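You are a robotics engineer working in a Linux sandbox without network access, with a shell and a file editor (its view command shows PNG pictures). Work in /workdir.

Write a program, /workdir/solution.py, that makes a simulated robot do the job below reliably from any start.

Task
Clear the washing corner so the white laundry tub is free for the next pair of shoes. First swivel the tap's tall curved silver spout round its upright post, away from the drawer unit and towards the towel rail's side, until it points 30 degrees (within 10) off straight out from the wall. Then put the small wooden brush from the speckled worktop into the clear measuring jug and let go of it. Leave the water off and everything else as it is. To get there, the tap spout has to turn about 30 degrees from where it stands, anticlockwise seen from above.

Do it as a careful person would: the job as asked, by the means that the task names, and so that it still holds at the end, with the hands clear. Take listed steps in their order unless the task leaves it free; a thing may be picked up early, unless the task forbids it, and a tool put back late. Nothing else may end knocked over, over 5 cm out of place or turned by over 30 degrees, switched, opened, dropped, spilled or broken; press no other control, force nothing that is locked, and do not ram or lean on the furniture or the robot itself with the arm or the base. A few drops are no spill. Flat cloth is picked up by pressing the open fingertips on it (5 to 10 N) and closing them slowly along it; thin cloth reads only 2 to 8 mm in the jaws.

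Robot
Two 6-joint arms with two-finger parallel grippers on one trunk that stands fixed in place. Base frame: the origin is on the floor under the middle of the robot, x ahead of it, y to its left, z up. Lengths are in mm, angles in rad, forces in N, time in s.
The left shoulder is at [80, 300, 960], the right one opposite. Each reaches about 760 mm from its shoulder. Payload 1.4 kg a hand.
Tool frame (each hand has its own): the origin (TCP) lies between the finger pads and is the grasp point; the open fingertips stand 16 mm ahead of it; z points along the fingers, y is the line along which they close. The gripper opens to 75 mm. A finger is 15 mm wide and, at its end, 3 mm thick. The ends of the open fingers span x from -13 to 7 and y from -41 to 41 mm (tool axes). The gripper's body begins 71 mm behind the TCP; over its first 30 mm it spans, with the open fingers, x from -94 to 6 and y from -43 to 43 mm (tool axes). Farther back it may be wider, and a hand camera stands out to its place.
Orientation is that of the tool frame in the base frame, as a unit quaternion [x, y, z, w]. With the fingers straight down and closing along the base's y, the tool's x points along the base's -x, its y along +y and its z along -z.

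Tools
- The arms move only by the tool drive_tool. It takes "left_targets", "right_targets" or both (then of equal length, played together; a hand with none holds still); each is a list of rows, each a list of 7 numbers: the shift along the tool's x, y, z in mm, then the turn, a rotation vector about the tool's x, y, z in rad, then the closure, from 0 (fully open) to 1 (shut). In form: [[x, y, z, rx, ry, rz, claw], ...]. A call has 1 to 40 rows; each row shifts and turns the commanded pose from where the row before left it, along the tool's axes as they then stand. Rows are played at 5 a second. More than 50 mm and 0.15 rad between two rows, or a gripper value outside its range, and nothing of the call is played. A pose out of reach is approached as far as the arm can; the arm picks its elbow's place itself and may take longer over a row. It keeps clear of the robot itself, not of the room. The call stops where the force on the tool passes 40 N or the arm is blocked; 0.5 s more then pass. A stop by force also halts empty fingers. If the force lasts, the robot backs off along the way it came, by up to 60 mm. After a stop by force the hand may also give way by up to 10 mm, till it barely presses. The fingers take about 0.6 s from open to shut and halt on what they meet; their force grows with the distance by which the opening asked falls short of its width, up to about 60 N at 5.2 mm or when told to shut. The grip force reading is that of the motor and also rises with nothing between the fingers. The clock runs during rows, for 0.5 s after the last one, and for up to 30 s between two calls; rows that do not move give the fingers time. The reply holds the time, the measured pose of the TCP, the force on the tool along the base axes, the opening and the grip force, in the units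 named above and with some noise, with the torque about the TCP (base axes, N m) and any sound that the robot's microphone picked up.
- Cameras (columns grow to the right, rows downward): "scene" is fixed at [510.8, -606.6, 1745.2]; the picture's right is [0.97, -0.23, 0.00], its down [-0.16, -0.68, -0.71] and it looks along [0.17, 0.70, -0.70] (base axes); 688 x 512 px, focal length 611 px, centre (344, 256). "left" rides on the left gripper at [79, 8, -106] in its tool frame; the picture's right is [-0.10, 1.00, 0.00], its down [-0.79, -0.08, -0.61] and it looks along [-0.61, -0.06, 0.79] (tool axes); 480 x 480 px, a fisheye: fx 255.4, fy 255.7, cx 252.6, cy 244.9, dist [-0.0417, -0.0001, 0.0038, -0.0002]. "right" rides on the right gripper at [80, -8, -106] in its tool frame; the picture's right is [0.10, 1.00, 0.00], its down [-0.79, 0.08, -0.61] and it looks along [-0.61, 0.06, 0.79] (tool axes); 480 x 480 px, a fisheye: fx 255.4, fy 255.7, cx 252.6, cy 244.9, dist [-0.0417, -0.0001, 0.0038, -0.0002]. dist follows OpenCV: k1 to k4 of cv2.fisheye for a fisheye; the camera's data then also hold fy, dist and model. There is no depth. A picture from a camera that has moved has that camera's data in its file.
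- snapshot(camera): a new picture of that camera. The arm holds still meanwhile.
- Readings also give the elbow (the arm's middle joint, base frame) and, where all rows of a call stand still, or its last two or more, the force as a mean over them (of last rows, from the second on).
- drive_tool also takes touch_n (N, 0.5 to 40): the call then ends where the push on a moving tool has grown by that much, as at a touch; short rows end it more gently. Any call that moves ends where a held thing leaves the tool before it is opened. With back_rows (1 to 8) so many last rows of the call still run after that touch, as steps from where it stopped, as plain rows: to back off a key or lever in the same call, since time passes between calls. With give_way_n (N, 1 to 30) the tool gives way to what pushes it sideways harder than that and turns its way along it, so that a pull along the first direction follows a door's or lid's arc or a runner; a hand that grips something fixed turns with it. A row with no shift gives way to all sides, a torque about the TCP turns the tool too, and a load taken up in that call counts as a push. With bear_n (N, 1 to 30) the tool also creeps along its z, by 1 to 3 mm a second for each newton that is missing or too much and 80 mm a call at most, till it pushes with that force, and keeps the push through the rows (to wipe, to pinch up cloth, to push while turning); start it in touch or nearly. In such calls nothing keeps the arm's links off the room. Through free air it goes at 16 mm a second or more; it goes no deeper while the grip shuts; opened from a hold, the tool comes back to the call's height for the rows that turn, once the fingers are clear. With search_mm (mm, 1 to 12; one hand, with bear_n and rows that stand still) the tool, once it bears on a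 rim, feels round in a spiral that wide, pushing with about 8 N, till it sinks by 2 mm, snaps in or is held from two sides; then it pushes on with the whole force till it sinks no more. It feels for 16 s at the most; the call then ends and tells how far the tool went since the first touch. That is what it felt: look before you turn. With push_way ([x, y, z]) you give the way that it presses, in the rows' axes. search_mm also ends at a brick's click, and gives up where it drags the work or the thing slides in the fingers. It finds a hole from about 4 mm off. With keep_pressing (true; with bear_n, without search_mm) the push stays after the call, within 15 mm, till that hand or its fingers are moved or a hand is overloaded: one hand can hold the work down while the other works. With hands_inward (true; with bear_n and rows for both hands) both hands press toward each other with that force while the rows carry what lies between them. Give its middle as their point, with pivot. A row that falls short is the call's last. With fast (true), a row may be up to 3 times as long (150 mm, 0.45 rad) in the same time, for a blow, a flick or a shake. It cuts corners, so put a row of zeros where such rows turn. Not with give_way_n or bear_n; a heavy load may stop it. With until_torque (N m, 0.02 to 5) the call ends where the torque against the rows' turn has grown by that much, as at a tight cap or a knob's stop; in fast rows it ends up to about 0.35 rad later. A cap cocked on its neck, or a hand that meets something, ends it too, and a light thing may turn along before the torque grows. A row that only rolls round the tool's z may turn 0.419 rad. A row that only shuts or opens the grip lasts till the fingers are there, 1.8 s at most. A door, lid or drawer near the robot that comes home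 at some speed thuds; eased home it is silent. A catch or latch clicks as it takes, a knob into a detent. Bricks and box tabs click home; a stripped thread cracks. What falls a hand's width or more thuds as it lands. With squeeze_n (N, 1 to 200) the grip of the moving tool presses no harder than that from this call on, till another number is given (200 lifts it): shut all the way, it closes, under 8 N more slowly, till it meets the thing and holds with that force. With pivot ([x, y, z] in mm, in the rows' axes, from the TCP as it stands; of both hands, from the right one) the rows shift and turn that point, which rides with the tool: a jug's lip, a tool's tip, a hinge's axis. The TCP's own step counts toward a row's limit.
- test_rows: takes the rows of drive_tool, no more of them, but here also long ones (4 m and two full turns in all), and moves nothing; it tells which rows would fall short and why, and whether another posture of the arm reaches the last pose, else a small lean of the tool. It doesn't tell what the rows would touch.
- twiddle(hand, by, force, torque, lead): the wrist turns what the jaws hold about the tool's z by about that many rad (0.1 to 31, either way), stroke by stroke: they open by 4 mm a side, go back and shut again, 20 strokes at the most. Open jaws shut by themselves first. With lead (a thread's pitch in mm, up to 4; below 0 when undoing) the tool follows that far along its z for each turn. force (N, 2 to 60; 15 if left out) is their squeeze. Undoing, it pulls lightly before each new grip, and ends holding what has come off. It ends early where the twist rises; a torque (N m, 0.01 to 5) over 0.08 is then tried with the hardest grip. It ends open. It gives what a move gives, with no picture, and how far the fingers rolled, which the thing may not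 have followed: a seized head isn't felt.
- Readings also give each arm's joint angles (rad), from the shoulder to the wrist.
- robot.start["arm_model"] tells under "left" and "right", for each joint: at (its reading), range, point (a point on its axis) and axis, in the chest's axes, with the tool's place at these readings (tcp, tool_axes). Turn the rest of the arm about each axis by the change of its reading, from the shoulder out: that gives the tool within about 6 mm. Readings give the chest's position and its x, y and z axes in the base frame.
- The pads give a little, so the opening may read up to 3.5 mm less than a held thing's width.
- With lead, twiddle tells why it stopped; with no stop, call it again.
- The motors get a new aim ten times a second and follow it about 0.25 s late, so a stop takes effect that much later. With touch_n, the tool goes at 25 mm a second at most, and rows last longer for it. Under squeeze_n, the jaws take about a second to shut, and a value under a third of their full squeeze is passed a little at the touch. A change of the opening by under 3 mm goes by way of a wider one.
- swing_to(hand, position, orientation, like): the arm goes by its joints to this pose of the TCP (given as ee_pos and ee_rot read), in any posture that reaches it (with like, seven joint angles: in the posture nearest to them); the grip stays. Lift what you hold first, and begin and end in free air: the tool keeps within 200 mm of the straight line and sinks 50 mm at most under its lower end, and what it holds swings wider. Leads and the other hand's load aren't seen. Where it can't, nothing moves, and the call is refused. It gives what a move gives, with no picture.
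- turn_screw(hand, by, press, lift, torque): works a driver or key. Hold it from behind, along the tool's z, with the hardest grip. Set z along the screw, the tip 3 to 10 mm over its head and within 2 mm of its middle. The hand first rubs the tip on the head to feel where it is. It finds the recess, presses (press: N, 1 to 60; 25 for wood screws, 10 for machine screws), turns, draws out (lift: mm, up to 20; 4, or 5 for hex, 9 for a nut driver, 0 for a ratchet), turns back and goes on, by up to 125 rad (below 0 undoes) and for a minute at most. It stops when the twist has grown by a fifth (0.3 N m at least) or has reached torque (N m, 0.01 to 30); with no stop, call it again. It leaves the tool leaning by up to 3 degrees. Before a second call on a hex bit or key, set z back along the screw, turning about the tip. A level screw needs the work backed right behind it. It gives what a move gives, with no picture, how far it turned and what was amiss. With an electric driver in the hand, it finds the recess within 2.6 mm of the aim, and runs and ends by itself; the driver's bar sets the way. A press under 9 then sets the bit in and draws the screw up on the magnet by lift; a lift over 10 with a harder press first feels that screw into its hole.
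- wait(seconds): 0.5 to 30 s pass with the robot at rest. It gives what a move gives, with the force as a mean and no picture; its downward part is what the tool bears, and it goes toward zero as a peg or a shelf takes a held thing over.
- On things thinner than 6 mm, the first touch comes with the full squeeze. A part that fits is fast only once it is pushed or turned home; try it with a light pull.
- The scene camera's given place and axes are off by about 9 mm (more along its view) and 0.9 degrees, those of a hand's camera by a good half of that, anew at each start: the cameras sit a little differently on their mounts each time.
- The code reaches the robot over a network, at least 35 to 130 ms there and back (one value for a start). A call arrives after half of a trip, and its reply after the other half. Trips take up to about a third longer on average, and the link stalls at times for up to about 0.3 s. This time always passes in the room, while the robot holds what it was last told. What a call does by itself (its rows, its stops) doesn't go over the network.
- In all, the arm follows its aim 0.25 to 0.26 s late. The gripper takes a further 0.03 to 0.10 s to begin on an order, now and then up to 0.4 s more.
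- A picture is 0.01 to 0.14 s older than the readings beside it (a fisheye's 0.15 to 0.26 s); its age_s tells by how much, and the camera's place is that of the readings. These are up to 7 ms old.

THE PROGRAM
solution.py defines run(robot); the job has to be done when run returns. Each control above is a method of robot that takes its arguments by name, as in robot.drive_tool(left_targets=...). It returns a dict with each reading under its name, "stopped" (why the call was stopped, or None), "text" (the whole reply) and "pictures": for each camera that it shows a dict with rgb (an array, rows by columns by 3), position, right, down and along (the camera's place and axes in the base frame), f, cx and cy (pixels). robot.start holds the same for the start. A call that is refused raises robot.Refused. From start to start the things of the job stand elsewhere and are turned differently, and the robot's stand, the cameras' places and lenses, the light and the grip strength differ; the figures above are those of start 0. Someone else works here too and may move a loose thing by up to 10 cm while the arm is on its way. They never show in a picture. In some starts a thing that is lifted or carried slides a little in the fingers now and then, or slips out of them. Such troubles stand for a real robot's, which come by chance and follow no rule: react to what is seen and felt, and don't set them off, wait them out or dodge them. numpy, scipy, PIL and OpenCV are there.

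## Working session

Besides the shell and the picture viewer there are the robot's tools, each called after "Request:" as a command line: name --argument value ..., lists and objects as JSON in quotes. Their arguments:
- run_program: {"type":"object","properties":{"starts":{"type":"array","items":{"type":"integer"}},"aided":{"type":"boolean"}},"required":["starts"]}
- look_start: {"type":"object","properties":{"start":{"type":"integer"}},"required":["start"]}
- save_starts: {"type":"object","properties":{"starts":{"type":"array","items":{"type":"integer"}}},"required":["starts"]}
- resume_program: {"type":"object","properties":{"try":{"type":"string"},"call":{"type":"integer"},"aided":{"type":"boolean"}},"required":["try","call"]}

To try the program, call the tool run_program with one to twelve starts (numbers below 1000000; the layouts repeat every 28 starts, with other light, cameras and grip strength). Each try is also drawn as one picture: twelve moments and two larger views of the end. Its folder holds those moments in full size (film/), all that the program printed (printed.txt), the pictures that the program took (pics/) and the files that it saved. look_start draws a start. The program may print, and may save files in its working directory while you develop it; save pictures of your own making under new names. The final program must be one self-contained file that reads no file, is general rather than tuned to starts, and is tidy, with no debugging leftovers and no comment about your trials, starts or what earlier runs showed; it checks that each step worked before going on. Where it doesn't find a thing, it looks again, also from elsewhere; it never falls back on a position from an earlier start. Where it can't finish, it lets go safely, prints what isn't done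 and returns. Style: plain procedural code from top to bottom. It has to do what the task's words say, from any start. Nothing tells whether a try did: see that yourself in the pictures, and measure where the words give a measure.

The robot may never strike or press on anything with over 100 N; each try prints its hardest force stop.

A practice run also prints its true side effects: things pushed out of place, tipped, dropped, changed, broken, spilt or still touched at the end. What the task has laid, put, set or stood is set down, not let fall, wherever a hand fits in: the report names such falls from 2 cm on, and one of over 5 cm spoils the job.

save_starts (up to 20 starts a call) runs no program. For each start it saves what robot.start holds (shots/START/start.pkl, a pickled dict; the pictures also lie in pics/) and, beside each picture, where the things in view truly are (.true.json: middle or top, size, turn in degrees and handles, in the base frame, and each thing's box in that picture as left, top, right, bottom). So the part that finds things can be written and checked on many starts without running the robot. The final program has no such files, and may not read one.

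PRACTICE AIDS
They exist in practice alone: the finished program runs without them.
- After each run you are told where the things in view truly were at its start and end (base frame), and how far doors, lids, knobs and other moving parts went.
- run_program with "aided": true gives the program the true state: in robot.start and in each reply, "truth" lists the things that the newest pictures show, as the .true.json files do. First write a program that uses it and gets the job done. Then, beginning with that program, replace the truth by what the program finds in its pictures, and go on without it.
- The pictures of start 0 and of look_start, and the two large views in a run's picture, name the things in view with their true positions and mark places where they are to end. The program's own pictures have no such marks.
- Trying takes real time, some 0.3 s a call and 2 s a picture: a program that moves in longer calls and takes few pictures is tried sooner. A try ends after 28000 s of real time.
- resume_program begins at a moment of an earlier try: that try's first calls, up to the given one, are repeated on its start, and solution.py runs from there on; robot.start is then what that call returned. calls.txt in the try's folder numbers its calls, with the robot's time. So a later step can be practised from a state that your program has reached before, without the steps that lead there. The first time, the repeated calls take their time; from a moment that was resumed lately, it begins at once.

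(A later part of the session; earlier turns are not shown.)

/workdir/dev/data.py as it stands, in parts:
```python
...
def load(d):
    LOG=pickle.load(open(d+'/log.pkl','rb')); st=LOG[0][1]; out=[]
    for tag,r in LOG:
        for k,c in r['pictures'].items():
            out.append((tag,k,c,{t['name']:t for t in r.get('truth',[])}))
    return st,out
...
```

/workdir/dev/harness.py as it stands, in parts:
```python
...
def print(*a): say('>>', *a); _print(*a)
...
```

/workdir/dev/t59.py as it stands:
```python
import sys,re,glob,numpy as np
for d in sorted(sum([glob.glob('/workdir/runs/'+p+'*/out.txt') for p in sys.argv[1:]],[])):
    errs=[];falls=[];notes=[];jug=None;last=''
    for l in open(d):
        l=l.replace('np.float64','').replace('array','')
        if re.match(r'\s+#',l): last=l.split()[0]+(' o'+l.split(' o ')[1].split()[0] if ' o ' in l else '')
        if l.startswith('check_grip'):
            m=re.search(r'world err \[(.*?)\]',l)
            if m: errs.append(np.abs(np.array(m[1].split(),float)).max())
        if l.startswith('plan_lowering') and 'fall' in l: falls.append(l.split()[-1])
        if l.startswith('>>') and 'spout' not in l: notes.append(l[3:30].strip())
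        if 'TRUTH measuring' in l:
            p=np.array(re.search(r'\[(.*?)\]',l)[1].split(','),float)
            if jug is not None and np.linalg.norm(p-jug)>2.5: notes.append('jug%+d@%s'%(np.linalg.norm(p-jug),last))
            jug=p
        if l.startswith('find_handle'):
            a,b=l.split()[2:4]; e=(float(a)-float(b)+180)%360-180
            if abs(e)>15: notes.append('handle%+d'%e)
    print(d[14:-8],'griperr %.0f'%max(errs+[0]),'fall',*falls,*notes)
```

```bash
cd /workdir; grep -n -B7 -A6 "hand stopped" runs/011_start57/out.txt | cut -c1-210 | head -50; for d in 021_start217 013_start75 013_start79 011_start61; do echo $d; grep -h "check_grip\|plan_low" runs/$d/out.txt | cut -c1-100; done
```

```text
78-   #44 snapshot {'camera': 'right'}
79-   #45 snapshot {'camera': 'left'}
80-find_jug 0.1s 1 130 [717.1 160.7 878.8] 10.6 err [ 2.5 -1.   8.8]
81-check_grip 0.1s [35.9  2.4 23.9] t 24 world err [ 4.5 -2.4  6.4] offs [ 0.3 -0.1 -0.1 -1.6  1.2  2.9]
82-plan_lowering 1.8s [ 717.1  160.7 1021.8] z [ 88. -19. -44.] x [-43.   9. -90.] from 1136.0 fall 46.0
83-   #46 81.5 l 12 [ 668.  174. 1151.] F [ 9. -2.  5.] o 7.9 stopped in row 8 (left hand): the held thing left the tool; the commanded pose is now the measured one ('heard', 'thud')
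84-      TRUTH suede brush [538.0, 164.0, 887.0] -150.0 175 None
85:>> The left hand stopped: stopped in row 8 (left hand): the held thing left the tool; the commanded pose is now the measured one
86-   #47 snapshot {'camera': 'left'}
87-      TRUTH suede brush [541.0, 161.0, 887.0] -143.0 177 None
88->> The brush is not in the jaws.
89-check_grip 0.0s False
90-   #48 83.5 l 4 [ 666.  174. 1154.] F [-2.  1. -2.] o 59.6 
91-      TRUTH suede brush [541.0, 160.0, 885.0] -141.0 180 None
--
134-   #73 snapshot {'camera': 'left'}
135-find_jug 0.1s 1 130 [732.1 152.7 871.3] 4.6 err [17.5 -9.   1.3]
136-check_grip 0.1s [38.2 -3.1 17.5] t 23 world err [-4.5  2.2  9.1] offs [ 0.  -0.1 -0.1 -1.6  1.2  2.5]
137-plan_lowering 2.0s [ 738.   151.4 1018.3] z [ 91. -20. -37.] x [-37.   8. -93.] from 1128.0 fall 52.0
138-   #74 128.3 l 11 [ 650.  173. 1126.] F [1. 1. 1.] o 9.0 stopped in row 6 (left hand): the held thing left the tool; the commanded pose is now the measured one ('heard', 'thud')
139-      TRUTH suede brush [704.0, 241.0, 888.0] 19.0 93 None
140-      TRUTH measuring jug [706.0, 151.0, 942.0] -132.0 0 None
141:>> The left hand stopped: stopped in row 6 (left hand): the held thing left the tool; the commanded pose is now the measured one
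142-   #75 snapshot {'camera': 'left'}
143-      TRUTH suede brush [703.0, 242.0, 887.0] 16.0 90 None
144->> The brush is not in the jaws.
145-check_grip 0.1s False
146-   #76 130.3 l 4 [ 649.  174. 1131.] F [ 3. -1.  2.] o 60.3 
147-   #77 131.7 l 4 [ 648.  174. 1107.] F [12. -3.  6.] o 60.3 
021_start217
check_grip 0.1s [28.6  0.  13.7] t 23 world err [0.1 2.8 1.9] offs [ 0.3 -0.2 -0.2 -3.   0.6  1.3]
check_grip 0.1s [28.6  0.  13.7] t 23 world err [ 0.5 -0.4  3.7] offs [ 0.3 -0.2 -0.2 -2.9  0.6  1.3
plan_lowering 2.7s [ 695.   235.1 1010.2] z [ 82.  -8. -56.] x [-56.   6. -83.] from 1119.0 fall 52.
check_grip 0.1s [31.9 -0.8 15.8] t 30 world err [ 1.5 -1.5  0.7] offs [ 0.2 -0.2 -0.2 -2.9  0.6  1.3
check_grip 0.1s [31.9 -0.8 15.8] t 30 world err [ 0.3 -0.6 -0.2] offs [ 0.2 -0.2 -0.2 -2.8  0.6  1.2
plan_lowering 2.8s [ 695.   237.1 1009.2] z [ 83.  -8. -56.] x [-56.   6. -83.] from 1122.0 fall 49.
check_grip 0.1s [31.9 -0.8 15.8] t 30 world err [ 1.6  0.9 -0.3] offs [ 0.1 -0.2 -0.2 -2.8  0.5  1.1
013_start75
check_grip 0.1s [-11.7   0.   10.7] t -47 world err [-2.3  2.3  2.6] offs [ 0.2 -0.1 -0.1 -1.  -0.2 
check_grip 0.1s [29.3  0.  13.2] t 23 world err [-0.7  0.6  1.5] offs [ 0.1 -0.1 -0.1 -0.7 -0.1 -0.1
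check_grip 0.1s [29.3  0.  13.2] t 23 world err [-2.7  1.5  2.7] offs [ 0.1 -0.1 -0.1 -0.7 -0.2 -0.1
plan_lowering 2.6s [672.7 191.  996.4] z [ 73. -13. -67.] x [-66.  12. -74.] from 1118.0 fall 41.0
check_grip 0.1s [29.5  0.2 19.4] t 35 world err [0.1 1.  0.7] offs [ 0.2 -0.1 -0.1 -0.7 -0.1  0. ]
check_grip 0.1s [29.5  0.2 19.4] t 35 world err [-0.6  1.1 -0.3] offs [ 0.3 -0.1 -0.1 -0.8 -0.1  0.1
plan_lowering 2.6s [672.7 189.  995.4] z [ 73. -13. -67.] x [-66.  12. -74.] from 1120.0 fall 37.0
check_grip 0.1s [29.5  0.2 19.4] t 35 world err [-1.3 -0.5  1. ] offs [ 0.3 -0.1 -0.1 -0.9 -0.1  0.1
013_start79
check_grip 0.1s [29.5  0.  12.1] t 23 world err [0.5 0.6 4. ] offs [-0.1 -0.2 -0.2 -2.8  0.4  0.1]
check_grip 0.1s [29.5  0.  12.1] t 23 world err [-2.4  3.4  2.5] offs [-0.3 -0.2 -0.2 -2.7  0.5  0. 
plan_lowering 2.9s [ 681.2  126.9 1004.3] z [ 80. -22. -56.] x [-54.  15. -83.] from 1121.0 fall 44.
check_grip 0.1s [31.2  0.  17.9] t 30 world err [ 3.7  3.7 -0.9] offs [-0.3 -0.2 -0.2 -2.7  0.5 -0. 
check_grip 0.1s [31.2  0.  17.9] t 30 world err [ 0.4  3.1 -2.1] offs [-0.3 -0.2 -0.2 -2.8  0.5  0. 
plan_lowering 2.5s [ 681.2  126.9 1004.3] z [ 80. -22. -56.] x [-54.  15. -83.] from 1125.0 fall 41.
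check_grip 0.1s [31.2  0.  17.9] t 30 world err [ 2.9  4.  -1.9] offs [-0.2 -0.2 -0.2 -2.8  0.5  0.1
011_start61
check_grip 0.1s [-20.3   0.   21.8] t -47 world err [ 0.3 -1.4  2.9] offs [-0.1  0.1  0.1  1.2  0.1 
check_grip 0.1s [33.3  0.  14.4] t 23 world err [-1.2  0.9  2.4] offs [ 0.2  0.1  0.1  1.3  0.4 -1. 
check_grip 0.1s [33.3  0.  14.4] t 23 world err [-0.  -0.2  0.7] offs [ 0.2  0.1  0.1  1.3  0.4 -0.9
plan_lowering 2.4s [708.8 211.7 982.9] z [ 78. -11. -62.] x [-61.   8. -79.] from 1124.0 fall 20.0
check_grip 0.1s [34.6  1.1 16.4] t 29 world err [ 0.8 -0.3 -2.4] offs [ 0.4  0.1  0.1  1.4  0.4 -0.8
check_grip 0.1s [34.6  1.1 16.4] t 29 world err [-0.2 -0.4 -1.6] offs [ 0.4  0.1  0.1  1.4  0.4 -0.8
plan_lowering 2.3s [708.8 210.6 983.9] z [ 78. -11. -62.] x [-61.   8. -79.] from 1128.0 fall 18.0
check_grip 0.1s [34.6  1.1 16.4] t 29 world err [ 0.5 -2.8 -1.8] offs [ 0.5  0.1  0.1  1.4  0.4 -0.7
```

```bash
cd /workdir/dev; cat > t60.py <<'E'
import sys,pickle,glob,numpy as np
from scipy.spatial.transform import Rotation as R
for d in sorted(sum([glob.glob('/workdir/runs/'+p+'*/log.pkl') for p in sys.argv[1:]],[])):
    L=pickle.load(open(d,'rb')); seq=[]; held=False
    for i,(n,k,r) in enumerate(L):
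        if n=='drive_tool' and 'left_targets' in k:
            t=[t for t in r.get('truth',[]) if t['name']=='suede brush']
            if r['left_opening']<40 and t:
                if not held: seq=[]
                held=True
                M=R.from_quat(r['left_ee_rot']).as_matrix(); p=M.T@(np.array(t[0]['centre'])-r['left_ee_pos'])
                seq.append('%d(%.0f,%.0f)'%(t[0].get('tilt',0)-np.degrees(np.arccos(-M[2,2])),p[0],p[2]))
            elif r['left_opening']>40: held=False
    print(d[14:-8],*seq)
E
python t60.py 011_start57 011_start61 013_start7 020 021
```

```text
011_start57 159(40,16) 159(40,17) 61(38,20) 46(38,21) 31(195,143)
011_start61 -22(35,17) -22(35,18) 21(36,18) 21(37,19) 21(40,19) 21(37,19) 21(40,20) 21(39,19) 21(39,19) 22(39,19) 22(38,19)
013_start71 -9(26,2) -8(27,2) -12(31,5) -11(39,7) -12(39,7) -12(36,7) -11(35,7) -12(34,7)
013_start72 -23(29,22) -22(29,22) 18(33,19) 20(35,19) 20(40,21) 20(39,20) 20(38,20) 19(37,19) 20(39,18)
013_start73 -17(28,11) -16(27,12) 17(31,15) 18(32,15) 17(35,17) 17(34,16) 19(34,17) 18(33,17) 18(32,16)
013_start75 -22(26,11) -21(27,13) 26(27,16) 28(28,15) 30(28,17) 30(28,17) 31(28,17) 30(28,17) 31(28,17) 30(28,18) 30(28,17)
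013_start76 -22(26,16) -21(26,17) 17(34,21) 19(37,23) 20(42,25) 20(41,25) 20(41,25) 19(41,25) 20(41,24)
013_start77
013_start79 -22(29,13) -20(30,13) 25(25,7) 25(24,9) 25(22,6) 24(24,10) 24(20,7) 24(21,6) 25(22,7) 24(23,7) 25(25,7)
020_start225 -23(28,14) -21(27,16) 23(28,10) 24(27,10) 23(26,9) 23(25,9) 23(27,9) 24(26,9) 23(27,9)
020_start226 -22(28,14) -21(28,15) 20(30,12) 22(30,12) 23(29,11) 22(29,10) 23(29,12) 23(30,12) 23(30,12)
020_start227 -22(30,15) -20(29,16) 22(32,15) 24(33,16) 24(33,16) 24(33,16) 24(33,16) 24(33,16) 24(33,17)
020_start231 -23(29,14) -22(29,16) 23(28,11) 24(27,10) 22(26,11) 22(26,11) 22(28,12) 22(28,11) 22(27,12)
020_start235 -22(31,12) -19(31,13) 22(30,11) 24(28,10) 24(25,10) 24(26,9) 25(27,10) 25(28,10) 24(27,11)
020_start238 -23(25,12) -21(25,14) 22(27,10) 24(27,9) 24(25,9) 24(26,9) 24(25,8) 24(27,9) 23(27,9)
020_start239 -23(31,17) -21(30,18) 20(37,19) 20(38,19) 20(42,21) 20(41,20) 20(39,20) 20(39,19) 20(38,19)
020_start241 -24(32,21) -22(30,22) 20(32,17) 22(34,17) 21(35,17) 21(35,17) 21(34,17) 21(34,17) 21(33,16)
020_start242 -24(28,25) -23(28,26) 17(36,26) 20(43,26) 20(50,28) 19(49,27) 20(46,26) 19(44,26) 20(43,25)
020_start245 -23(30,14) -21(28,16) 26(27,7) 27(26,6) 25(23,4) 25(23,4) 25(25,5) 25(26,5) 25(27,6)
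020_start248 -24(28,19) -21(28,20) 19(32,16) 20(32,16) 21(36,18) 21(35,17) 21(35,17) 21(33,17) 21(33,17)
020_start251 -22(31,13) -19(31,14) 18(33,15) 22(34,16) 22(35,16) 21(35,17) 21(35,16) 21(34,16) 22(34,16)
021_start211 -17(31,20) -18(32,21) 24(37,20) 25(38,21) 24(42,22) 25(40,22) 24(39,22) 25(38,21) 25(38,21)
021_start212 -24(29,17) -21(28,19) 20(35,19) 21(36,20) 21(41,22) 21(40,20) 21(39,20) 21(39,21) 21(39,21)
021_start213 -24(31,20) -23(30,21) 18(33,18) 21(34,17) 21(37,17) 21(36,17) 21(36,17) 21(34,17) 21(34,17)
021_start214 -23(29,24) -22(29,25) 18(38,25) 20(44,25) 20(50,27) 20(49,26) 20(47,25) 20(44,24) 20(43,24)
021_start215 -23(28,13) -20(28,15) 23(28,12) 24(28,12) 23(28,11) 24(28,12) 23(28,12) 23(29,12) 23(30,12)
021_start216 -25(33,29) -24(33,30) 19(39,20) 18(39,21) 18(45,22) 19(45,22) 18(43,22) 18(44,21) 18(44,21)
021_start217 -23(31,15) -22(29,15) 25(27,7) 26(26,7) 26(22,3) 25(27,6) 26(21,3) 26(22,2) 25(23,4) 26(25,3) 26(26,4)
021_start218 -22(29,10) -19(29,11) 22(29,11) 24(29,11) 24(27,9) 24(27,10) 24(27,10) 23(29,10) 24(29,10)
021_start219 -23(31,13) -21(30,14) 25(27,8) 26(25,8) 26(21,5) 25(22,5) 26(23,5) 25(24,6) 26(25,6)
021_start220 -24(27,20) -22(27,21) 19(31,17) 21(33,16) 21(36,17) 20(35,17) 21(34,17) 21(33,17) 21(32,17)
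021_start221 -19(28,9) -18(27,9) 19(41,18) 20(41,18) 19(44,19) 20(44,19) 19(44,19) 19(43,19) 19(43,19)
021_start222 -22(28,8) -20(29,10) 27(24,5) 27(25,4) 27(20,-1) 27(21,-0) 27(21,1) 27(21,0) 28(23,1)
```

Request:
run_program --starts '[252,253,254,255,256,257,258,259,260,261,262,263]' --aided true

```text
start 252: the program ran to its end; ended at 166 s after 94 calls; force stops 0; side effects: none; picture: runs/022_start252/film.png
truly, at the start (base frame, mm): tap spout middle [917.0, -300.0, 1130.0], turned to 0.0 degrees (shut 0.0, open 60.0); suede brush middle [520.0, 70.0, 885.0], turned -180.0 degrees; measuring jug middle [677.0, 159.0, 942.0], turned -77.0 degrees; kettle base middle [679.0, 466.0, 881.0], turned -60.0 degrees; top drawer middle [692.0, 310.0, 744.0], slid to 0.0 (shut 0.0, open 445.0); kettle middle [695.0, 438.0, 984.0], turned -60.0 degrees; kettle lid middle [681.0, 463.0, 1085.0], turned to -0.0 degrees (shut 0.0, open 82.0); second drawer middle [692.0, 310.0, 609.0], slid to 0.0 (shut 0.0, open 445.0)
truly, at the end (base frame, mm): tap spout middle [928.0, -340.0, 1130.0], turned to 30.6 degrees (shut 0.0, open 60.0); suede brush middle [648.0, 172.0, 925.0], turned 142.0 degrees; measuring jug middle [677.0, 158.0, 942.0], turned -77.0 degrees; kettle switch middle [623.0, 369.0, 908.0], turned to 0.0 degrees (shut 0.0, open 14.0); kettle lid middle [681.0, 463.0, 1085.0], turned to -0.0 degrees (shut 0.0, open 82.0); kettle middle [695.0, 438.0, 984.0], turned -60.0 degrees; kettle base middle [679.0, 466.0, 881.0], turned -60.0 degrees; top drawer middle [692.0, 310.0, 744.0], slid to 0.0 (shut 0.0, open 445.0)
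truly, parts that move: tap spout turns from 0 (shut) to 60 (open) degrees: 0 at the start, 0 to 30.6 on the way, 30.6 at the end; top drawer slides from 0 (shut) to 445 (open) mm: 0 at the start, 0 to 0 on the way, 0 at the end; kettle lid turns from 0 (shut) to 82 (open) degrees: -0 at the start, -0 to -0 on the way, -0 at the end; second drawer slides from 0 (shut) to 445 (open) mm: 0 at the start, 0 to 0 on the way, 0 at the end; kettle switch turns from 0 (shut) to 14 (open) degrees: 0 at the start, 0 to 0 on the way, 0 at the end; hot tap turns from 0 (shut) to 85 (open) degrees: 0 at the start, 0 to 0 on the way, 0 at the end; cold tap turns from 0 (shut) to 85 (open) degrees: -0 at the start, -0 to -0 on the way, -0 at the end
The spout stands at 0 degrees.
The spout stands at 32 degrees.
Done: the spout is turned and the brush is in the jug.

start 253: the program ran to its end; ended at 134 s after 72 calls; force stops 0; side effects: none; picture: runs/022_start253/film.png
truly, at the start (base frame, mm): tap spout middle [917.0, -300.0, 1130.0], turned to 0.0 degrees (shut 0.0, open 60.0); suede brush middle [506.0, 140.0, 885.0], turned 90.0 degrees; measuring jug middle [705.0, 151.0, 942.0], turned -132.0 degrees; kettle switch middle [623.0, 369.0, 908.0], turned to 0.0 degrees (shut 0.0, open 14.0); kettle base middle [679.0, 466.0, 881.0], turned -60.0 degrees; top drawer middle [692.0, 310.0, 744.0], slid to 0.0 (shut 0.0, open 445.0); kettle middle [695.0, 438.0, 984.0], turned -60.0 degrees; kettle lid middle [681.0, 463.0, 1085.0], turned to -0.0 degrees (shut 0.0, open 82.0); second drawer middle [692.0, 310.0, 609.0], slid to 0.0 (shut 0.0, open 445.0)
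truly, at the end (base frame, mm): tap spout middle [926.0, -337.0, 1130.0], turned to 28.1 degrees (shut 0.0, open 60.0); suede brush middle [692.0, 166.0, 922.0], turned 166.0 degrees; measuring jug middle [704.0, 151.0, 942.0], turned -132.0 degrees; kettle switch middle [623.0, 369.0, 908.0], turned to 0.0 degrees (shut 0.0, open 14.0); kettle lid middle [681.0, 463.0, 1085.0], turned to -0.0 degrees (shut 0.0, open 82.0); kettle middle [695.0, 438.0, 984.0], turned -60.0 degrees; kettle base middle [679.0, 466.0, 881.0], turned -60.0 degrees; top drawer middle [692.0, 310.0, 744.0], slid to 0.0 (shut 0.0, open 445.0)
truly, parts that move: tap spout turns from 0 (shut) to 60 (open) degrees: 0 at the start, 0 to 28.1 on the way, 28.1 at the end; kettle switch turns from 0 (shut) to 14 (open) degrees: 0 at the start, 0 to 0 on the way, 0 at the end; top drawer slides from 0 (shut) to 445 (open) mm: 0 at the start, 0 to 0 on the way, 0 at the end; kettle lid turns from 0 (shut) to 82 (open) degrees: -0 at the start, -0 to -0 on the way, -0 at the end; second drawer slides from 0 (shut) to 445 (open) mm: 0 at the start, 0 to 0 on the way, 0 at the end; hot tap turns from 0 (shut) to 85 (open) degrees: 0 at the start, 0 to 0 on the way, 0 at the end; cold tap turns from 0 (shut) to 85 (open) degrees: -0 at the start, -0 to -0 on the way, -0 at the end
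The spout stands at 0 degrees.
The spout stands at 29 degrees.
Done: the spout is turned and the brush is in the jug.

start 254: the program ran to its end; ended at 196 s after 107 calls; force stops 0; side effects: none; picture: runs/022_start254/film.png
truly, at the start (base frame, mm): tap spout middle [917.0, -300.0, 1130.0], turned to 0.0 degrees (shut 0.0, open 60.0); suede brush middle [520.0, 70.0, 885.0], turned -180.0 degrees; measuring jug middle [602.0, 188.0, 942.0], turned 22.0 degrees; kettle switch middle [623.0, 369.0, 908.0], turned to 0.0 degrees (shut 0.0, open 14.0); kettle base middle [679.0, 466.0, 881.0], turned -60.0 degrees; top drawer middle [692.0, 310.0, 744.0], slid to 0.0 (shut 0.0, open 445.0); kettle middle [695.0, 438.0, 984.0], turned -60.0 degrees; kettle lid middle [681.0, 463.0, 1085.0], turned to -0.0 degrees (shut 0.0, open 82.0); second drawer middle [692.0, 310.0, 609.0], slid to 0.0 (shut 0.0, open 445.0)
truly, at the end (base frame, mm): tap spout middle [928.0, -339.0, 1130.0], turned to 30.4 degrees (shut 0.0, open 60.0); suede brush middle [597.0, 171.0, 925.0], turned -14.0 degrees; measuring jug middle [602.0, 187.0, 942.0], turned 22.0 degrees; kettle switch middle [623.0, 369.0, 908.0], turned to 0.0 degrees (shut 0.0, open 14.0); kettle lid middle [681.0, 463.0, 1085.0], turned to -0.0 degrees (shut 0.0, open 82.0); kettle middle [695.0, 438.0, 984.0], turned -60.0 degrees; kettle base middle [679.0, 466.0, 881.0], turned -60.0 degrees; top drawer middle [692.0, 310.0, 744.0], slid to 0.0 (shut 0.0, open 445.0)
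truly, parts that move: tap spout turns from 0 (shut) to 60 (open) degrees: 0 at the start, 0 to 30.4 on the way, 30.4 at the end; kettle switch turns from 0 (shut) to 14 (open) degrees: 0 at the start, 0 to 0 on the way, 0 at the end; top drawer slides from 0 (shut) to 445 (open) mm: 0 at the start, 0 to 0 on the way, 0 at the end; kettle lid turns from 0 (shut) to 82 (open) degrees: -0 at the start, -0 to -0 on the way, -0 at the end; second drawer slides from 0 (shut) to 445 (open) mm: 0 at the start, 0 to 0 on the way, 0 at the end; hot tap turns from 0 (shut) to 85 (open) degrees: 0 at the start, 0 to 0 on the way, 0 at the end; cold tap turns from 0 (shut) to 85 (open) degrees: -0 at the start, -0 to -0 on the way, -0 at the end; third drawer slides from 0 (shut) to 445 (open) mm: 0 at the start, 0 to 0 on the way, 0 at the end
The spout stands at 0 degrees.
The spout stands at 31 degrees.
The jug may have been moved.
Done: the spout is turned and the brush is in the jug.

start 255: the program ran to its end; ended at 161 s after 93 calls; force stops 0; side effects: none; picture: runs/022_start255/film.png
truly, at the start (base frame, mm): tap spout middle [917.0, -350.0, 1130.0], turned to 0.0 degrees (shut 0.0, open 60.0); suede brush middle [520.0, 20.0, 885.0], turned -180.0 degrees; measuring jug middle [627.0, 151.0, 942.0], turned 161.0 degrees; kettle switch middle [623.0, 319.0, 908.0], turned to 0.0 degrees (shut 0.0, open 14.0); kettle base middle [679.0, 416.0, 881.0], turned -60.0 degrees; kettle middle [695.0, 388.0, 984.0], turned -60.0 degrees; top drawer middle [692.0, 260.0, 744.0], slid to 0.0 (shut 0.0, open 445.0); kettle lid middle [681.0, 413.0, 1085.0], turned to -0.0 degrees (shut 0.0, open 82.0); second drawer middle [692.0, 260.0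, 609.0], slid to 0.0 (shut 0.0, open 445.0)
truly, at the end (base frame, mm): tap spout middle [927.0, -388.0, 1130.0], turned to 29.3 degrees (shut 0.0, open 60.0); suede brush middle [656.0, 148.0, 925.0], turned -9.0 degrees; measuring jug middle [629.0, 151.0, 942.0], turned 161.0 degrees; kettle switch middle [623.0, 319.0, 908.0], turned to 0.0 degrees (shut 0.0, open 14.0); kettle lid middle [681.0, 413.0, 1085.0], turned to -0.0 degrees (shut 0.0, open 82.0); kettle middle [695.0, 388.0, 984.0], turned -60.0 degrees; kettle base middle [679.0, 416.0, 881.0], turned -60.0 degrees; top drawer middle [692.0, 260.0, 744.0], slid to 0.0 (shut 0.0, open 445.0)
truly, parts that move: tap spout turns from 0 (shut) to 60 (open) degrees: 0 at the start, 0 to 29.3 on the way, 29.3 at the end; kettle switch turns from 0 (shut) to 14 (open) degrees: 0 at the start, 0 to 0 on the way, 0 at the end; top drawer slides from 0 (shut) to 445 (open) mm: 0 at the start, 0 to 0 on the way, 0 at the end; kettle lid turns from 0 (shut) to 82 (open) degrees: -0 at the start, -0 to -0 on the way, -0 at the end; second drawer slides from 0 (shut) to 445 (open) mm: 0 at the start, 0 to 0 on the way, 0 at the end; hot tap turns from 0 (shut) to 85 (open) degrees: 0 at the start, 0 to 0 on the way, 0 at the end; cold tap turns from 0 (shut) to 85 (open) degrees: -0 at the start, -0 to -0 on the way, -0 at the end
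The spout stands at 1 degrees.
The spout stands at 30 degrees.
Done: the spout is turned and the brush is in the jug.

start 256: the program ran to its end; ended at 188 s after 104 calls; force stops 0; side effects: none; picture: runs/022_start256/film.png
truly, at the start (base frame, mm): tap spout middle [917.0, -250.0, 1130.0], turned to 0.0 degrees (shut 0.0, open 60.0); suede brush middle [520.0, 120.0, 885.0], turned -180.0 degrees; measuring jug middle [654.0, 227.0, 942.0], turned 97.0 degrees; kettle switch middle [623.0, 419.0, 908.0], turned to 0.0 degrees (shut 0.0, open 14.0); top drawer middle [692.0, 360.0, 744.0], slid to 0.0 (shut 0.0, open 445.0); kettle base middle [679.0, 516.0, 881.0], turned -60.0 degrees; kettle middle [695.0, 488.0, 984.0], turned -60.0 degrees; kettle lid middle [681.0, 513.0, 1085.0], turned to -0.0 degrees (shut 0.0, open 82.0); second drawer middle [692.0, 360.0, 609.0], slid to 0.0 (shut 0.0, open 445.0)
truly, at the end (base frame, mm): tap spout middle [927.0, -288.0, 1130.0], turned to 28.9 degrees (shut 0.0, open 60.0); suede brush middle [621.0, 264.0, 911.0], turned -8.0 degrees; measuring jug middle [621.0, 279.0, 942.0], turned 96.0 degrees; kettle switch middle [623.0, 419.0, 908.0], turned to 0.0 degrees (shut 0.0, open 14.0); kettle lid middle [681.0, 513.0, 1085.0], turned to -0.0 degrees (shut 0.0, open 82.0); kettle middle [695.0, 488.0, 984.0], turned -60.0 degrees; kettle base middle [679.0, 516.0, 881.0], turned -60.0 degrees; top drawer middle [692.0, 360.0, 744.0], slid to 0.0 (shut 0.0, open 445.0)
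truly, parts that move: tap spout turns from 0 (shut) to 60 (open) degrees: 0 at the start, 0 to 28.9 on the way, 28.9 at the end; kettle switch turns from 0 (shut) to 14 (open) degrees: 0 at the start, 0 to 0 on the way, 0 at the end; top drawer slides from 0 (shut) to 445 (open) mm: 0 at the start, 0 to 0 on the way, 0 at the end; kettle lid turns from 0 (shut) to 82 (open) degrees: -0 at the start, -0 to -0 on the way, -0 at the end; second drawer slides from 0 (shut) to 445 (open) mm: 0 at the start, 0 to 0 on the way, 0 at the end; hot tap turns from 0 (shut) to 85 (open) degrees: 0 at the start, 0 to 0 on the way, 0 at the end; cold tap turns from 0 (shut) to 85 (open) degrees: -0 at the start, -0 to -0 on the way, -0 at the end
The spout stands at 0 degrees.
The spout stands at 29 degrees.
The jug may have been moved.
Done: the spout is turned and the brush is in the jug.

start 257: the program ran to its end; ended at 168 s after 93 calls; force stops 0; side effects: none; picture: runs/022_start257/film.png
truly, at the start (base frame, mm): tap spout middle [917.0, -300.0, 1130.0], turned to 0.0 degrees (shut 0.0, open 60.0); suede brush middle [520.0, 70.0, 885.0], turned -180.0 degrees; measuring jug middle [701.0, 211.0, 942.0], turned -10.0 degrees; top drawer middle [692.0, 310.0, 744.0], slid to 0.0 (shut 0.0, open 445.0); kettle base middle [679.0, 466.0, 881.0], turned -60.0 degrees; kettle middle [695.0, 438.0, 984.0], turned -60.0 degrees; kettle lid middle [681.0, 463.0, 1085.0], turned to -0.0 degrees (shut 0.0, open 82.0); second drawer middle [692.0, 310.0, 609.0], slid to 0.0 (shut 0.0, open 445.0)
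truly, at the end (base frame, mm): tap spout middle [929.0, -341.0, 1130.0], turned to 31.8 degrees (shut 0.0, open 60.0); suede brush middle [664.0, 212.0, 921.0], turned 179.0 degrees; measuring jug middle [700.0, 211.0, 942.0], turned -10.0 degrees; kettle switch middle [623.0, 369.0, 908.0], turned to 0.0 degrees (shut 0.0, open 14.0); kettle lid middle [681.0, 463.0, 1085.0], turned to -0.0 degrees (shut 0.0, open 82.0); kettle middle [695.0, 438.0, 984.0], turned -60.0 degrees; kettle base middle [679.0, 466.0, 881.0], turned -60.0 degrees; top drawer middle [692.0, 310.0, 744.0], slid to 0.0 (shut 0.0, open 445.0)
truly, parts that move: tap spout turns from 0 (shut) to 60 (open) degrees: 0 at the start, 0 to 31.8 on the way, 31.8 at the end; top drawer slides from 0 (shut) to 445 (open) mm: 0 at the start, 0 to 0 on the way, 0 at the end; kettle lid turns from 0 (shut) to 82 (open) degrees: -0 at the start, -0 to -0 on the way, -0 at the end; second drawer slides from 0 (shut) to 445 (open) mm: 0 at the start, 0 to 0 on the way, 0 at the end; kettle switch turns from 0 (shut) to 14 (open) degrees: 0 at the start, 0 to 0 on the way, 0 at the end; hot tap turns from 0 (shut) to 85 (open) degrees: 0 at the start, 0 to 0 on the way, 0 at the end; cold tap turns from 0 (shut) to 85 (open) degrees: -0 at the start, -0 to -0 on the way, -0 at the end
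The spout stands at -0 degrees.
The spout stands at 32 degrees.
Done: the spout is turned and the brush is in the jug.

start 258: the program ran to its end; ended at 167 s after 93 calls; force stops 0; side effects: none; picture: runs/022_start258/film.png
truly, at the start (base frame, mm): tap spout middle [917.0, -300.0, 1130.0], turned to 0.0 degrees (shut 0.0, open 60.0); suede brush middle [505.0, 120.0, 885.0], turned 152.0 degrees; measuring jug middle [708.0, 115.0, 942.0], turned -94.0 degrees; kettle switch middle [623.0, 369.0, 908.0], turned to 0.0 degrees (shut 0.0, open 14.0); kettle base middle [679.0, 466.0, 881.0], turned -60.0 degrees; top drawer middle [692.0, 310.0, 744.0], slid to 0.0 (shut 0.0, open 445.0); kettle middle [695.0, 438.0, 984.0], turned -60.0 degrees; kettle lid middle [681.0, 463.0, 1085.0], turned to -0.0 degrees (shut 0.0, open 82.0); second drawer middle [692.0, 310.0, 609.0], slid to 0.0 (shut 0.0, open 445.0)
truly, at the end (base frame, mm): tap spout middle [927.0, -338.0, 1130.0], turned to 29.5 degrees (shut 0.0, open 60.0); suede brush middle [702.0, 130.0, 907.0], turned -177.0 degrees; measuring jug middle [704.0, 117.0, 942.0], turned -94.0 degrees; kettle switch middle [623.0, 369.0, 908.0], turned to 0.0 degrees (shut 0.0, open 14.0); kettle lid middle [681.0, 463.0, 1085.0], turned to -0.0 degrees (shut 0.0, open 82.0); kettle middle [695.0, 438.0, 984.0], turned -60.0 degrees; kettle base middle [679.0, 466.0, 881.0], turned -60.0 degrees; top drawer middle [692.0, 310.0, 744.0], slid to 0.0 (shut 0.0, open 445.0)
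truly, parts that move: tap spout turns from 0 (shut) to 60 (open) degrees: 0 at the start, 0 to 29.5 on the way, 29.5 at the end; kettle switch turns from 0 (shut) to 14 (open) degrees: 0 at the start, 0 to 0 on the way, 0 at the end; top drawer slides from 0 (shut) to 445 (open) mm: 0 at the start, 0 to 0 on the way, 0 at the end; kettle lid turns from 0 (shut) to 82 (open) degrees: -0 at the start, -0 to -0 on the way, -0 at the end; second drawer slides from 0 (shut) to 445 (open) mm: 0 at the start, 0 to 0 on the way, 0 at the end; hot tap turns from 0 (shut) to 85 (open) degrees: 0 at the start, 0 to 0 on the way, 0 at the end; cold tap turns from 0 (shut) to 85 (open) degrees: -0 at the start, -0 to -0 on the way, -0 at the end
The spout stands at 1 degrees.
The spout stands at 30 degrees.
Done: the spout is turned and the brush is in the jug.

start 259: the program ran to its end; ended at 128 s after 72 calls; force stops 0; side effects: none; picture: runs/022_start259/film.png
truly, at the start (base frame, mm): tap spout middle [917.0, -350.0, 1130.0], turned to 0.0 degrees (shut 0.0, open 60.0); suede brush middle [503.0, 87.0, 885.0], turned -89.0 degrees; measuring jug middle [696.0, 39.0, 942.0], turned 54.0 degrees; kettle switch middle [623.0, 319.0, 908.0], turned to 0.0 degrees (shut 0.0, open 14.0); kettle base middle [679.0, 416.0, 881.0], turned -60.0 degrees; kettle middle [695.0, 388.0, 984.0], turned -60.0 degrees; top drawer middle [692.0, 260.0, 744.0], slid to 0.0 (shut 0.0, open 445.0); kettle lid middle [681.0, 413.0, 1085.0], turned to -0.0 degrees (shut 0.0, open 82.0); second drawer middle [692.0, 260.0, 609.0], slid to 0.0 (shut 0.0, open 445.0)
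truly, at the end (base frame, mm): tap spout middle [930.0, -392.0, 1130.0], turned to 33.0 degrees (shut 0.0, open 60.0); suede brush middle [664.0, 30.0, 922.0], turned -10.0 degrees; measuring jug middle [694.0, 39.0, 942.0], turned 54.0 degrees; kettle switch middle [623.0, 319.0, 908.0], turned to 0.0 degrees (shut 0.0, open 14.0); kettle lid middle [681.0, 413.0, 1085.0], turned to -0.0 degrees (shut 0.0, open 82.0); kettle middle [695.0, 388.0, 984.0], turned -60.0 degrees; kettle base middle [679.0, 416.0, 881.0], turned -60.0 degrees; top drawer middle [692.0, 260.0, 744.0], slid to 0.0 (shut 0.0, open 445.0)
truly, parts that move: tap spout turns from 0 (shut) to 60 (open) degrees: 0 at the start, 0 to 33 on the way, 33 at the end; kettle switch turns from 0 (shut) to 14 (open) degrees: 0 at the start, 0 to 0 on the way, 0 at the end; top drawer slides from 0 (shut) to 445 (open) mm: 0 at the start, 0 to 0 on the way, 0 at the end; kettle lid turns from 0 (shut) to 82 (open) degrees: -0 at the start, -0 to -0 on the way, -0 at the end; second drawer slides from 0 (shut) to 445 (open) mm: 0 at the start, 0 to 0 on the way, 0 at the end; hot tap turns from 0 (shut) to 85 (open) degrees: 0 at the start, 0 to 0 on the way, 0 at the end; cold tap turns from 0 (shut) to 85 (open) degrees: -0 at the start, -0 to -0 on the way, -0 at the end
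The spout stands at 0 degrees.
The spout stands at 32 degrees.
Done: the spout is turned and the brush is in the jug.

start 260: the program ran to its end; ended at 171 s after 93 calls; force stops 0; side effects: none; picture: runs/022_start260/film.png
truly, at the start (base frame, mm): tap spout middle [917.0, -250.0, 1130.0], turned to 0.0 degrees (shut 0.0, open 60.0); suede brush middle [522.0, 171.0, 885.0], turned -16.0 degrees; measuring jug middle [730.0, 232.0, 942.0], turned -82.0 degrees; kettle switch middle [623.0, 419.0, 908.0], turned to 0.0 degrees (shut 0.0, open 14.0); top drawer middle [692.0, 360.0, 744.0], slid to 0.0 (shut 0.0, open 445.0); kettle base middle [679.0, 516.0, 881.0], turned -60.0 degrees; kettle middle [695.0, 488.0, 984.0], turned -60.0 degrees; second drawer middle [692.0, 360.0, 609.0], slid to 0.0 (shut 0.0, open 445.0)
truly, at the end (base frame, mm): tap spout middle [927.0, -288.0, 1130.0], turned to 29.6 degrees (shut 0.0, open 60.0); suede brush middle [733.0, 260.0, 915.0], turned 136.0 degrees; measuring jug middle [730.0, 232.0, 942.0], turned -81.0 degrees; kettle switch middle [623.0, 419.0, 908.0], turned to 0.0 degrees (shut 0.0, open 14.0); kettle lid middle [681.0, 513.0, 1085.0], turned to -0.0 degrees (shut 0.0, open 82.0); kettle middle [695.0, 488.0, 984.0], turned -60.0 degrees; kettle base middle [679.0, 516.0, 881.0], turned -60.0 degrees; top drawer middle [692.0, 360.0, 744.0], slid to 0.0 (shut 0.0, open 445.0)
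truly, parts that move: tap spout turns from 0 (shut) to 60 (open) degrees: 0 at the start, 0 to 29.6 on the way, 29.6 at the end; kettle switch turns from 0 (shut) to 14 (open) degrees: 0 at the start, 0 to 0 on the way, 0 at the end; top drawer slides from 0 (shut) to 445 (open) mm: 0 at the start, 0 to 0 on the way, 0 at the end; second drawer slides from 0 (shut) to 445 (open) mm: 0 at the start, 0 to 0 on the way, 0 at the end; kettle lid turns from 0 (shut) to 82 (open) degrees: -0 at the start, -0 to -0 on the way, -0 at the end; hot tap turns from 0 (shut) to 85 (open) degrees: 0 at the start, 0 to 0 on the way, 0 at the end; cold tap turns from 0 (shut) to 85 (open) degrees: -0 at the start, -0 to -0 on the way, -0 at the end
The spout stands at 0 degrees.
The spout stands at 27 degrees.
Done: the spout is turned and the brush is in the jug.

start 261: the program ran to its end; ended at 165 s after 93 calls; force stops 0; side effects: none; picture: runs/022_start261/film.png
truly, at the start (base frame, mm): tap spout middle [917.0, -300.0, 1130.0], turned to 0.0 degrees (shut 0.0, open 60.0); suede brush middle [520.0, 70.0, 885.0], turned -180.0 degrees; measuring jug middle [722.0, 167.0, 942.0], turned -87.0 degrees; kettle switch middle [623.0, 369.0, 908.0], turned to 0.0 degrees (shut 0.0, open 14.0); kettle base middle [679.0, 466.0, 881.0], turned -60.0 degrees; top drawer middle [692.0, 310.0, 744.0], slid to 0.0 (shut 0.0, open 445.0); kettle middle [695.0, 438.0, 984.0], turned -60.0 degrees; kettle lid middle [681.0, 463.0, 1085.0], turned to -0.0 degrees (shut 0.0, open 82.0); second drawer middle [692.0, 310.0, 609.0], slid to 0.0 (shut 0.0, open 445.0)
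truly, at the end (base frame, mm): tap spout middle [927.0, -338.0, 1130.0], turned to 28.8 degrees (shut 0.0, open 60.0); suede brush middle [702.0, 175.0, 920.0], turned -168.0 degrees; measuring jug middle [721.0, 167.0, 942.0], turned -87.0 degrees; kettle switch middle [623.0, 369.0, 908.0], turned to 0.0 degrees (shut 0.0, open 14.0); kettle lid middle [681.0, 463.0, 1085.0], turned to -0.0 degrees (shut 0.0, open 82.0); kettle middle [695.0, 438.0, 984.0], turned -60.0 degrees; kettle base middle [679.0, 466.0, 881.0], turned -60.0 degrees; top drawer middle [692.0, 310.0, 744.0], slid to 0.0 (shut 0.0, open 445.0)
truly, parts that move: tap spout turns from 0 (shut) to 60 (open) degrees: 0 at the start, 0 to 28.8 on the way, 28.8 at the end; kettle switch turns from 0 (shut) to 14 (open) degrees: 0 at the start, 0 to 0 on the way, 0 at the end; top drawer slides from 0 (shut) to 445 (open) mm: 0 at the start, 0 to 0 on the way, 0 at the end; kettle lid turns from 0 (shut) to 82 (open) degrees: -0 at the start, -0 to -0 on the way, -0 at the end; second drawer slides from 0 (shut) to 445 (open) mm: 0 at the start, 0 to 0 on the way, 0 at the end; hot tap turns from 0 (shut) to 85 (open) degrees: 0 at the start, 0 to 0 on the way, 0 at the end; cold tap turns from 0 (shut) to 85 (open) degrees: -0 at the start, -0 to -0 on the way, -0 at the end
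The spout stands at 0 degrees.
The spout stands at 29 degrees.
Done: the spout is turned and the brush is in the jug.

start 262: the program ran to its end; ended at 163 s after 93 calls; force stops 0; side effects: none; picture: runs/022_start262/film.png
truly, at the start (base frame, mm): tap spout middle [917.0, -250.0, 1130.0], turned to 0.0 degrees (shut 0.0, open 60.0); suede brush middle [652.0, 102.0, 885.0], turned -1.0 degrees; measuring jug middle [704.0, 220.0, 942.0], turned 18.0 degrees; kettle switch middle [623.0, 419.0, 908.0], turned to 0.0 degrees (shut 0.0, open 14.0); top drawer middle [692.0, 360.0, 744.0], slid to 0.0 (shut 0.0, open 445.0); kettle base middle [679.0, 516.0, 881.0], turned -60.0 degrees; kettle middle [695.0, 488.0, 984.0], turned -60.0 degrees; kettle lid middle [681.0, 513.0, 1085.0], turned to -0.0 degrees (shut 0.0, open 82.0); second drawer middle [692.0, 360.0, 609.0], slid to 0.0 (shut 0.0, open 445.0)
truly, at the end (base frame, mm): tap spout middle [927.0, -288.0, 1130.0], turned to 29.1 degrees (shut 0.0, open 60.0); suede brush middle [672.0, 216.0, 918.0], turned -7.0 degrees; measuring jug middle [702.0, 221.0, 942.0], turned 17.0 degrees; kettle switch middle [623.0, 419.0, 908.0], turned to 0.0 degrees (shut 0.0, open 14.0); kettle lid middle [681.0, 513.0, 1085.0], turned to -0.0 degrees (shut 0.0, open 82.0); kettle middle [695.0, 488.0, 984.0], turned -60.0 degrees; kettle base middle [679.0, 516.0, 881.0], turned -60.0 degrees; top drawer middle [692.0, 360.0, 744.0], slid to 0.0 (shut 0.0, open 445.0)
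truly, parts that move: tap spout turns from 0 (shut) to 60 (open) degrees: 0 at the start, 0 to 29.1 on the way, 29.1 at the end; kettle switch turns from 0 (shut) to 14 (open) degrees: 0 at the start, 0 to 0 on the way, 0 at the end; top drawer slides from 0 (shut) to 445 (open) mm: 0 at the start, 0 to 0 on the way, 0 at the end; kettle lid turns from 0 (shut) to 82 (open) degrees: -0 at the start, -0 to -0 on the way, -0 at the end; second drawer slides from 0 (shut) to 445 (open) mm: 0 at the start, 0 to 0 on the way, 0 at the end; hot tap turns from 0 (shut) to 85 (open) degrees: 0 at the start, 0 to 0 on the way, 0 at the end; cold tap turns from 0 (shut) to 85 (open) degrees: -0 at the start, -0 to -0 on the way, -0 at the end
The spout stands at 0 degrees.
The spout stands at 29 degrees.
Done: the spout is turned and the brush is in the jug.

start 263: the program ran to its end; ended at 129 s after 73 calls; force stops 0; side effects: none; picture: runs/022_start263/film.png
truly, at the start (base frame, mm): tap spout middle [917.0, -350.0, 1130.0], turned to 0.0 degrees (shut 0.0, open 60.0); suede brush middle [521.0, 119.0, 885.0], turned -76.0 degrees; measuring jug middle [668.0, 43.0, 942.0], turned 99.0 degrees; kettle switch middle [623.0, 319.0, 908.0], turned to 0.0 degrees (shut 0.0, open 14.0); kettle base middle [679.0, 416.0, 881.0], turned -60.0 degrees; kettle middle [695.0, 388.0, 984.0], turned -60.0 degrees; top drawer middle [692.0, 260.0, 744.0], slid to 0.0 (shut 0.0, open 445.0); kettle lid middle [681.0, 413.0, 1085.0], turned to -0.0 degrees (shut 0.0, open 82.0); second drawer middle [692.0, 260.0, 609.0], slid to 0.0 (shut 0.0, open 445.0)
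truly, at the end (base frame, mm): tap spout middle [927.0, -388.0, 1130.0], turned to 28.9 degrees (shut 0.0, open 60.0); suede brush middle [651.0, 36.0, 921.0], turned -28.0 degrees; measuring jug middle [667.0, 44.0, 942.0], turned 98.0 degrees; kettle switch middle [623.0, 319.0, 908.0], turned to 0.0 degrees (shut 0.0, open 14.0); kettle lid middle [681.0, 413.0, 1085.0], turned to -0.0 degrees (shut 0.0, open 82.0); kettle middle [695.0, 388.0, 984.0], turned -60.0 degrees; kettle base middle [679.0, 416.0, 881.0], turned -60.0 degrees; top drawer middle [692.0, 260.0, 744.0], slid to 0.0 (shut 0.0, open 445.0)
truly, parts that move: tap spout turns from 0 (shut) to 60 (open) degrees: 0 at the start, 0 to 28.9 on the way, 28.9 at the end; kettle switch turns from 0 (shut) to 14 (open) degrees: 0 at the start, 0 to 0 on the way, 0 at the end; top drawer slides from 0 (shut) to 445 (open) mm: 0 at the start, 0 to 0 on the way, 0 at the end; kettle lid turns from 0 (shut) to 82 (open) degrees: -0 at the start, -0 to -0 on the way, -0 at the end; second drawer slides from 0 (shut) to 445 (open) mm: 0 at the start, 0 to 0 on the way, 0 at the end; hot tap turns from 0 (shut) to 85 (open) degrees: 0 at the start, 0 to 0 on the way, 0 at the end; cold tap turns from 0 (shut) to 85 (open) degrees: -0 at the start, -0 to -0 on the way, -0 at the end
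The spout stands at 1 degrees.
The spout stands at 29 degrees.
Done: the spout is turned and the brush is in the jug.
```

```bash
cd /workdir/dev; python t59.py 022; python t60.py 022
```

```text
022_start252 griperr 4 fall 44.0
022_start253 griperr 3 fall 53.0 50.0 handle-144
022_start254 griperr 7 fall 15.0 The jug may have been moved
022_start255 griperr 4 fall 44.0
022_start256 griperr 3 fall 18.0 jug+59@#59 o60.1 The jug may have been moved
022_start257 griperr 4 fall 44.0
022_start258 griperr 4 fall 51.0 jug+4@#82 o48.0
022_start259 griperr 3 fall 61.0 57.0 handle+26
022_start260 griperr 4 fall 53.0
022_start261 griperr 4 fall 50.0
022_start262 griperr 4 fall 49.0
022_start263 griperr 3 fall 57.0 53.0
022_start252 -25(29,18) -22(29,20) 22(33,16) 22(33,15) 22(35,16) 22(34,16) 23(34,16) 22(33,16) 22(33,15)
022_start253 -23(28,15) -22(28,16) 23(28,11) 23(28,10) 23(26,9) 23(27,11) 23(26,9) 23(27,9) 23(27,9) 23(27,9) 23(27,9)
022_start254 -23(30,13) -20(29,15) 21(31,12) 23(31,13) 23(30,12) 23(29,11) 24(30,12) 23(31,13) 23(31,14)
022_start255 -21(29,17) -21(29,17) 20(31,16) 22(32,16) 21(33,17) 22(32,16) 22(32,16) 22(32,16) 22(32,17)
022_start256 -13(29,12) -12(28,14) 8(34,12) 9(35,12) 8(38,13) 9(38,13) 9(36,13) 9(35,13) 9(35,12)
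022_start257 -23(28,16) -21(27,18) 22(33,18) 23(32,17) 22(36,19) 22(35,19) 22(35,18) 22(35,18) 22(35,18)
022_start258 -24(32,21) -23(31,22) 20(37,18) 20(38,18) 20(42,20) 20(40,19) 19(41,19) 20(41,19) 19(40,19)
022_start259 -23(28,13) -21(29,15) 22(28,13) 23(27,13) 23(25,11) 23(27,13) 23(25,12) 23(25,12) 23(26,12) 22(27,13) 23(26,12)
022_start260 -22(31,14) -20(30,16) 22(36,17) 22(35,16) 21(39,18) 21(39,18) 21(38,18) 21(38,18) 21(38,18)
022_start261 -24(29,17) -22(29,19) 21(31,14) 23(31,13) 22(31,14) 23(31,13) 23(30,13) 22(31,13) 23(31,14)
022_start262 -22(25,11) -20(26,12) 23(27,12) 25(27,12) 25(26,11) 25(26,11) 25(27,11) 25(27,12) 25(28,12)
022_start263 -22(31,11) -19(31,12) 23(30,11) 24(28,11) 22(27,11) 23(29,11) 23(27,10) 23(27,10) 23(27,11) 23(28,11) 24(28,11)
```

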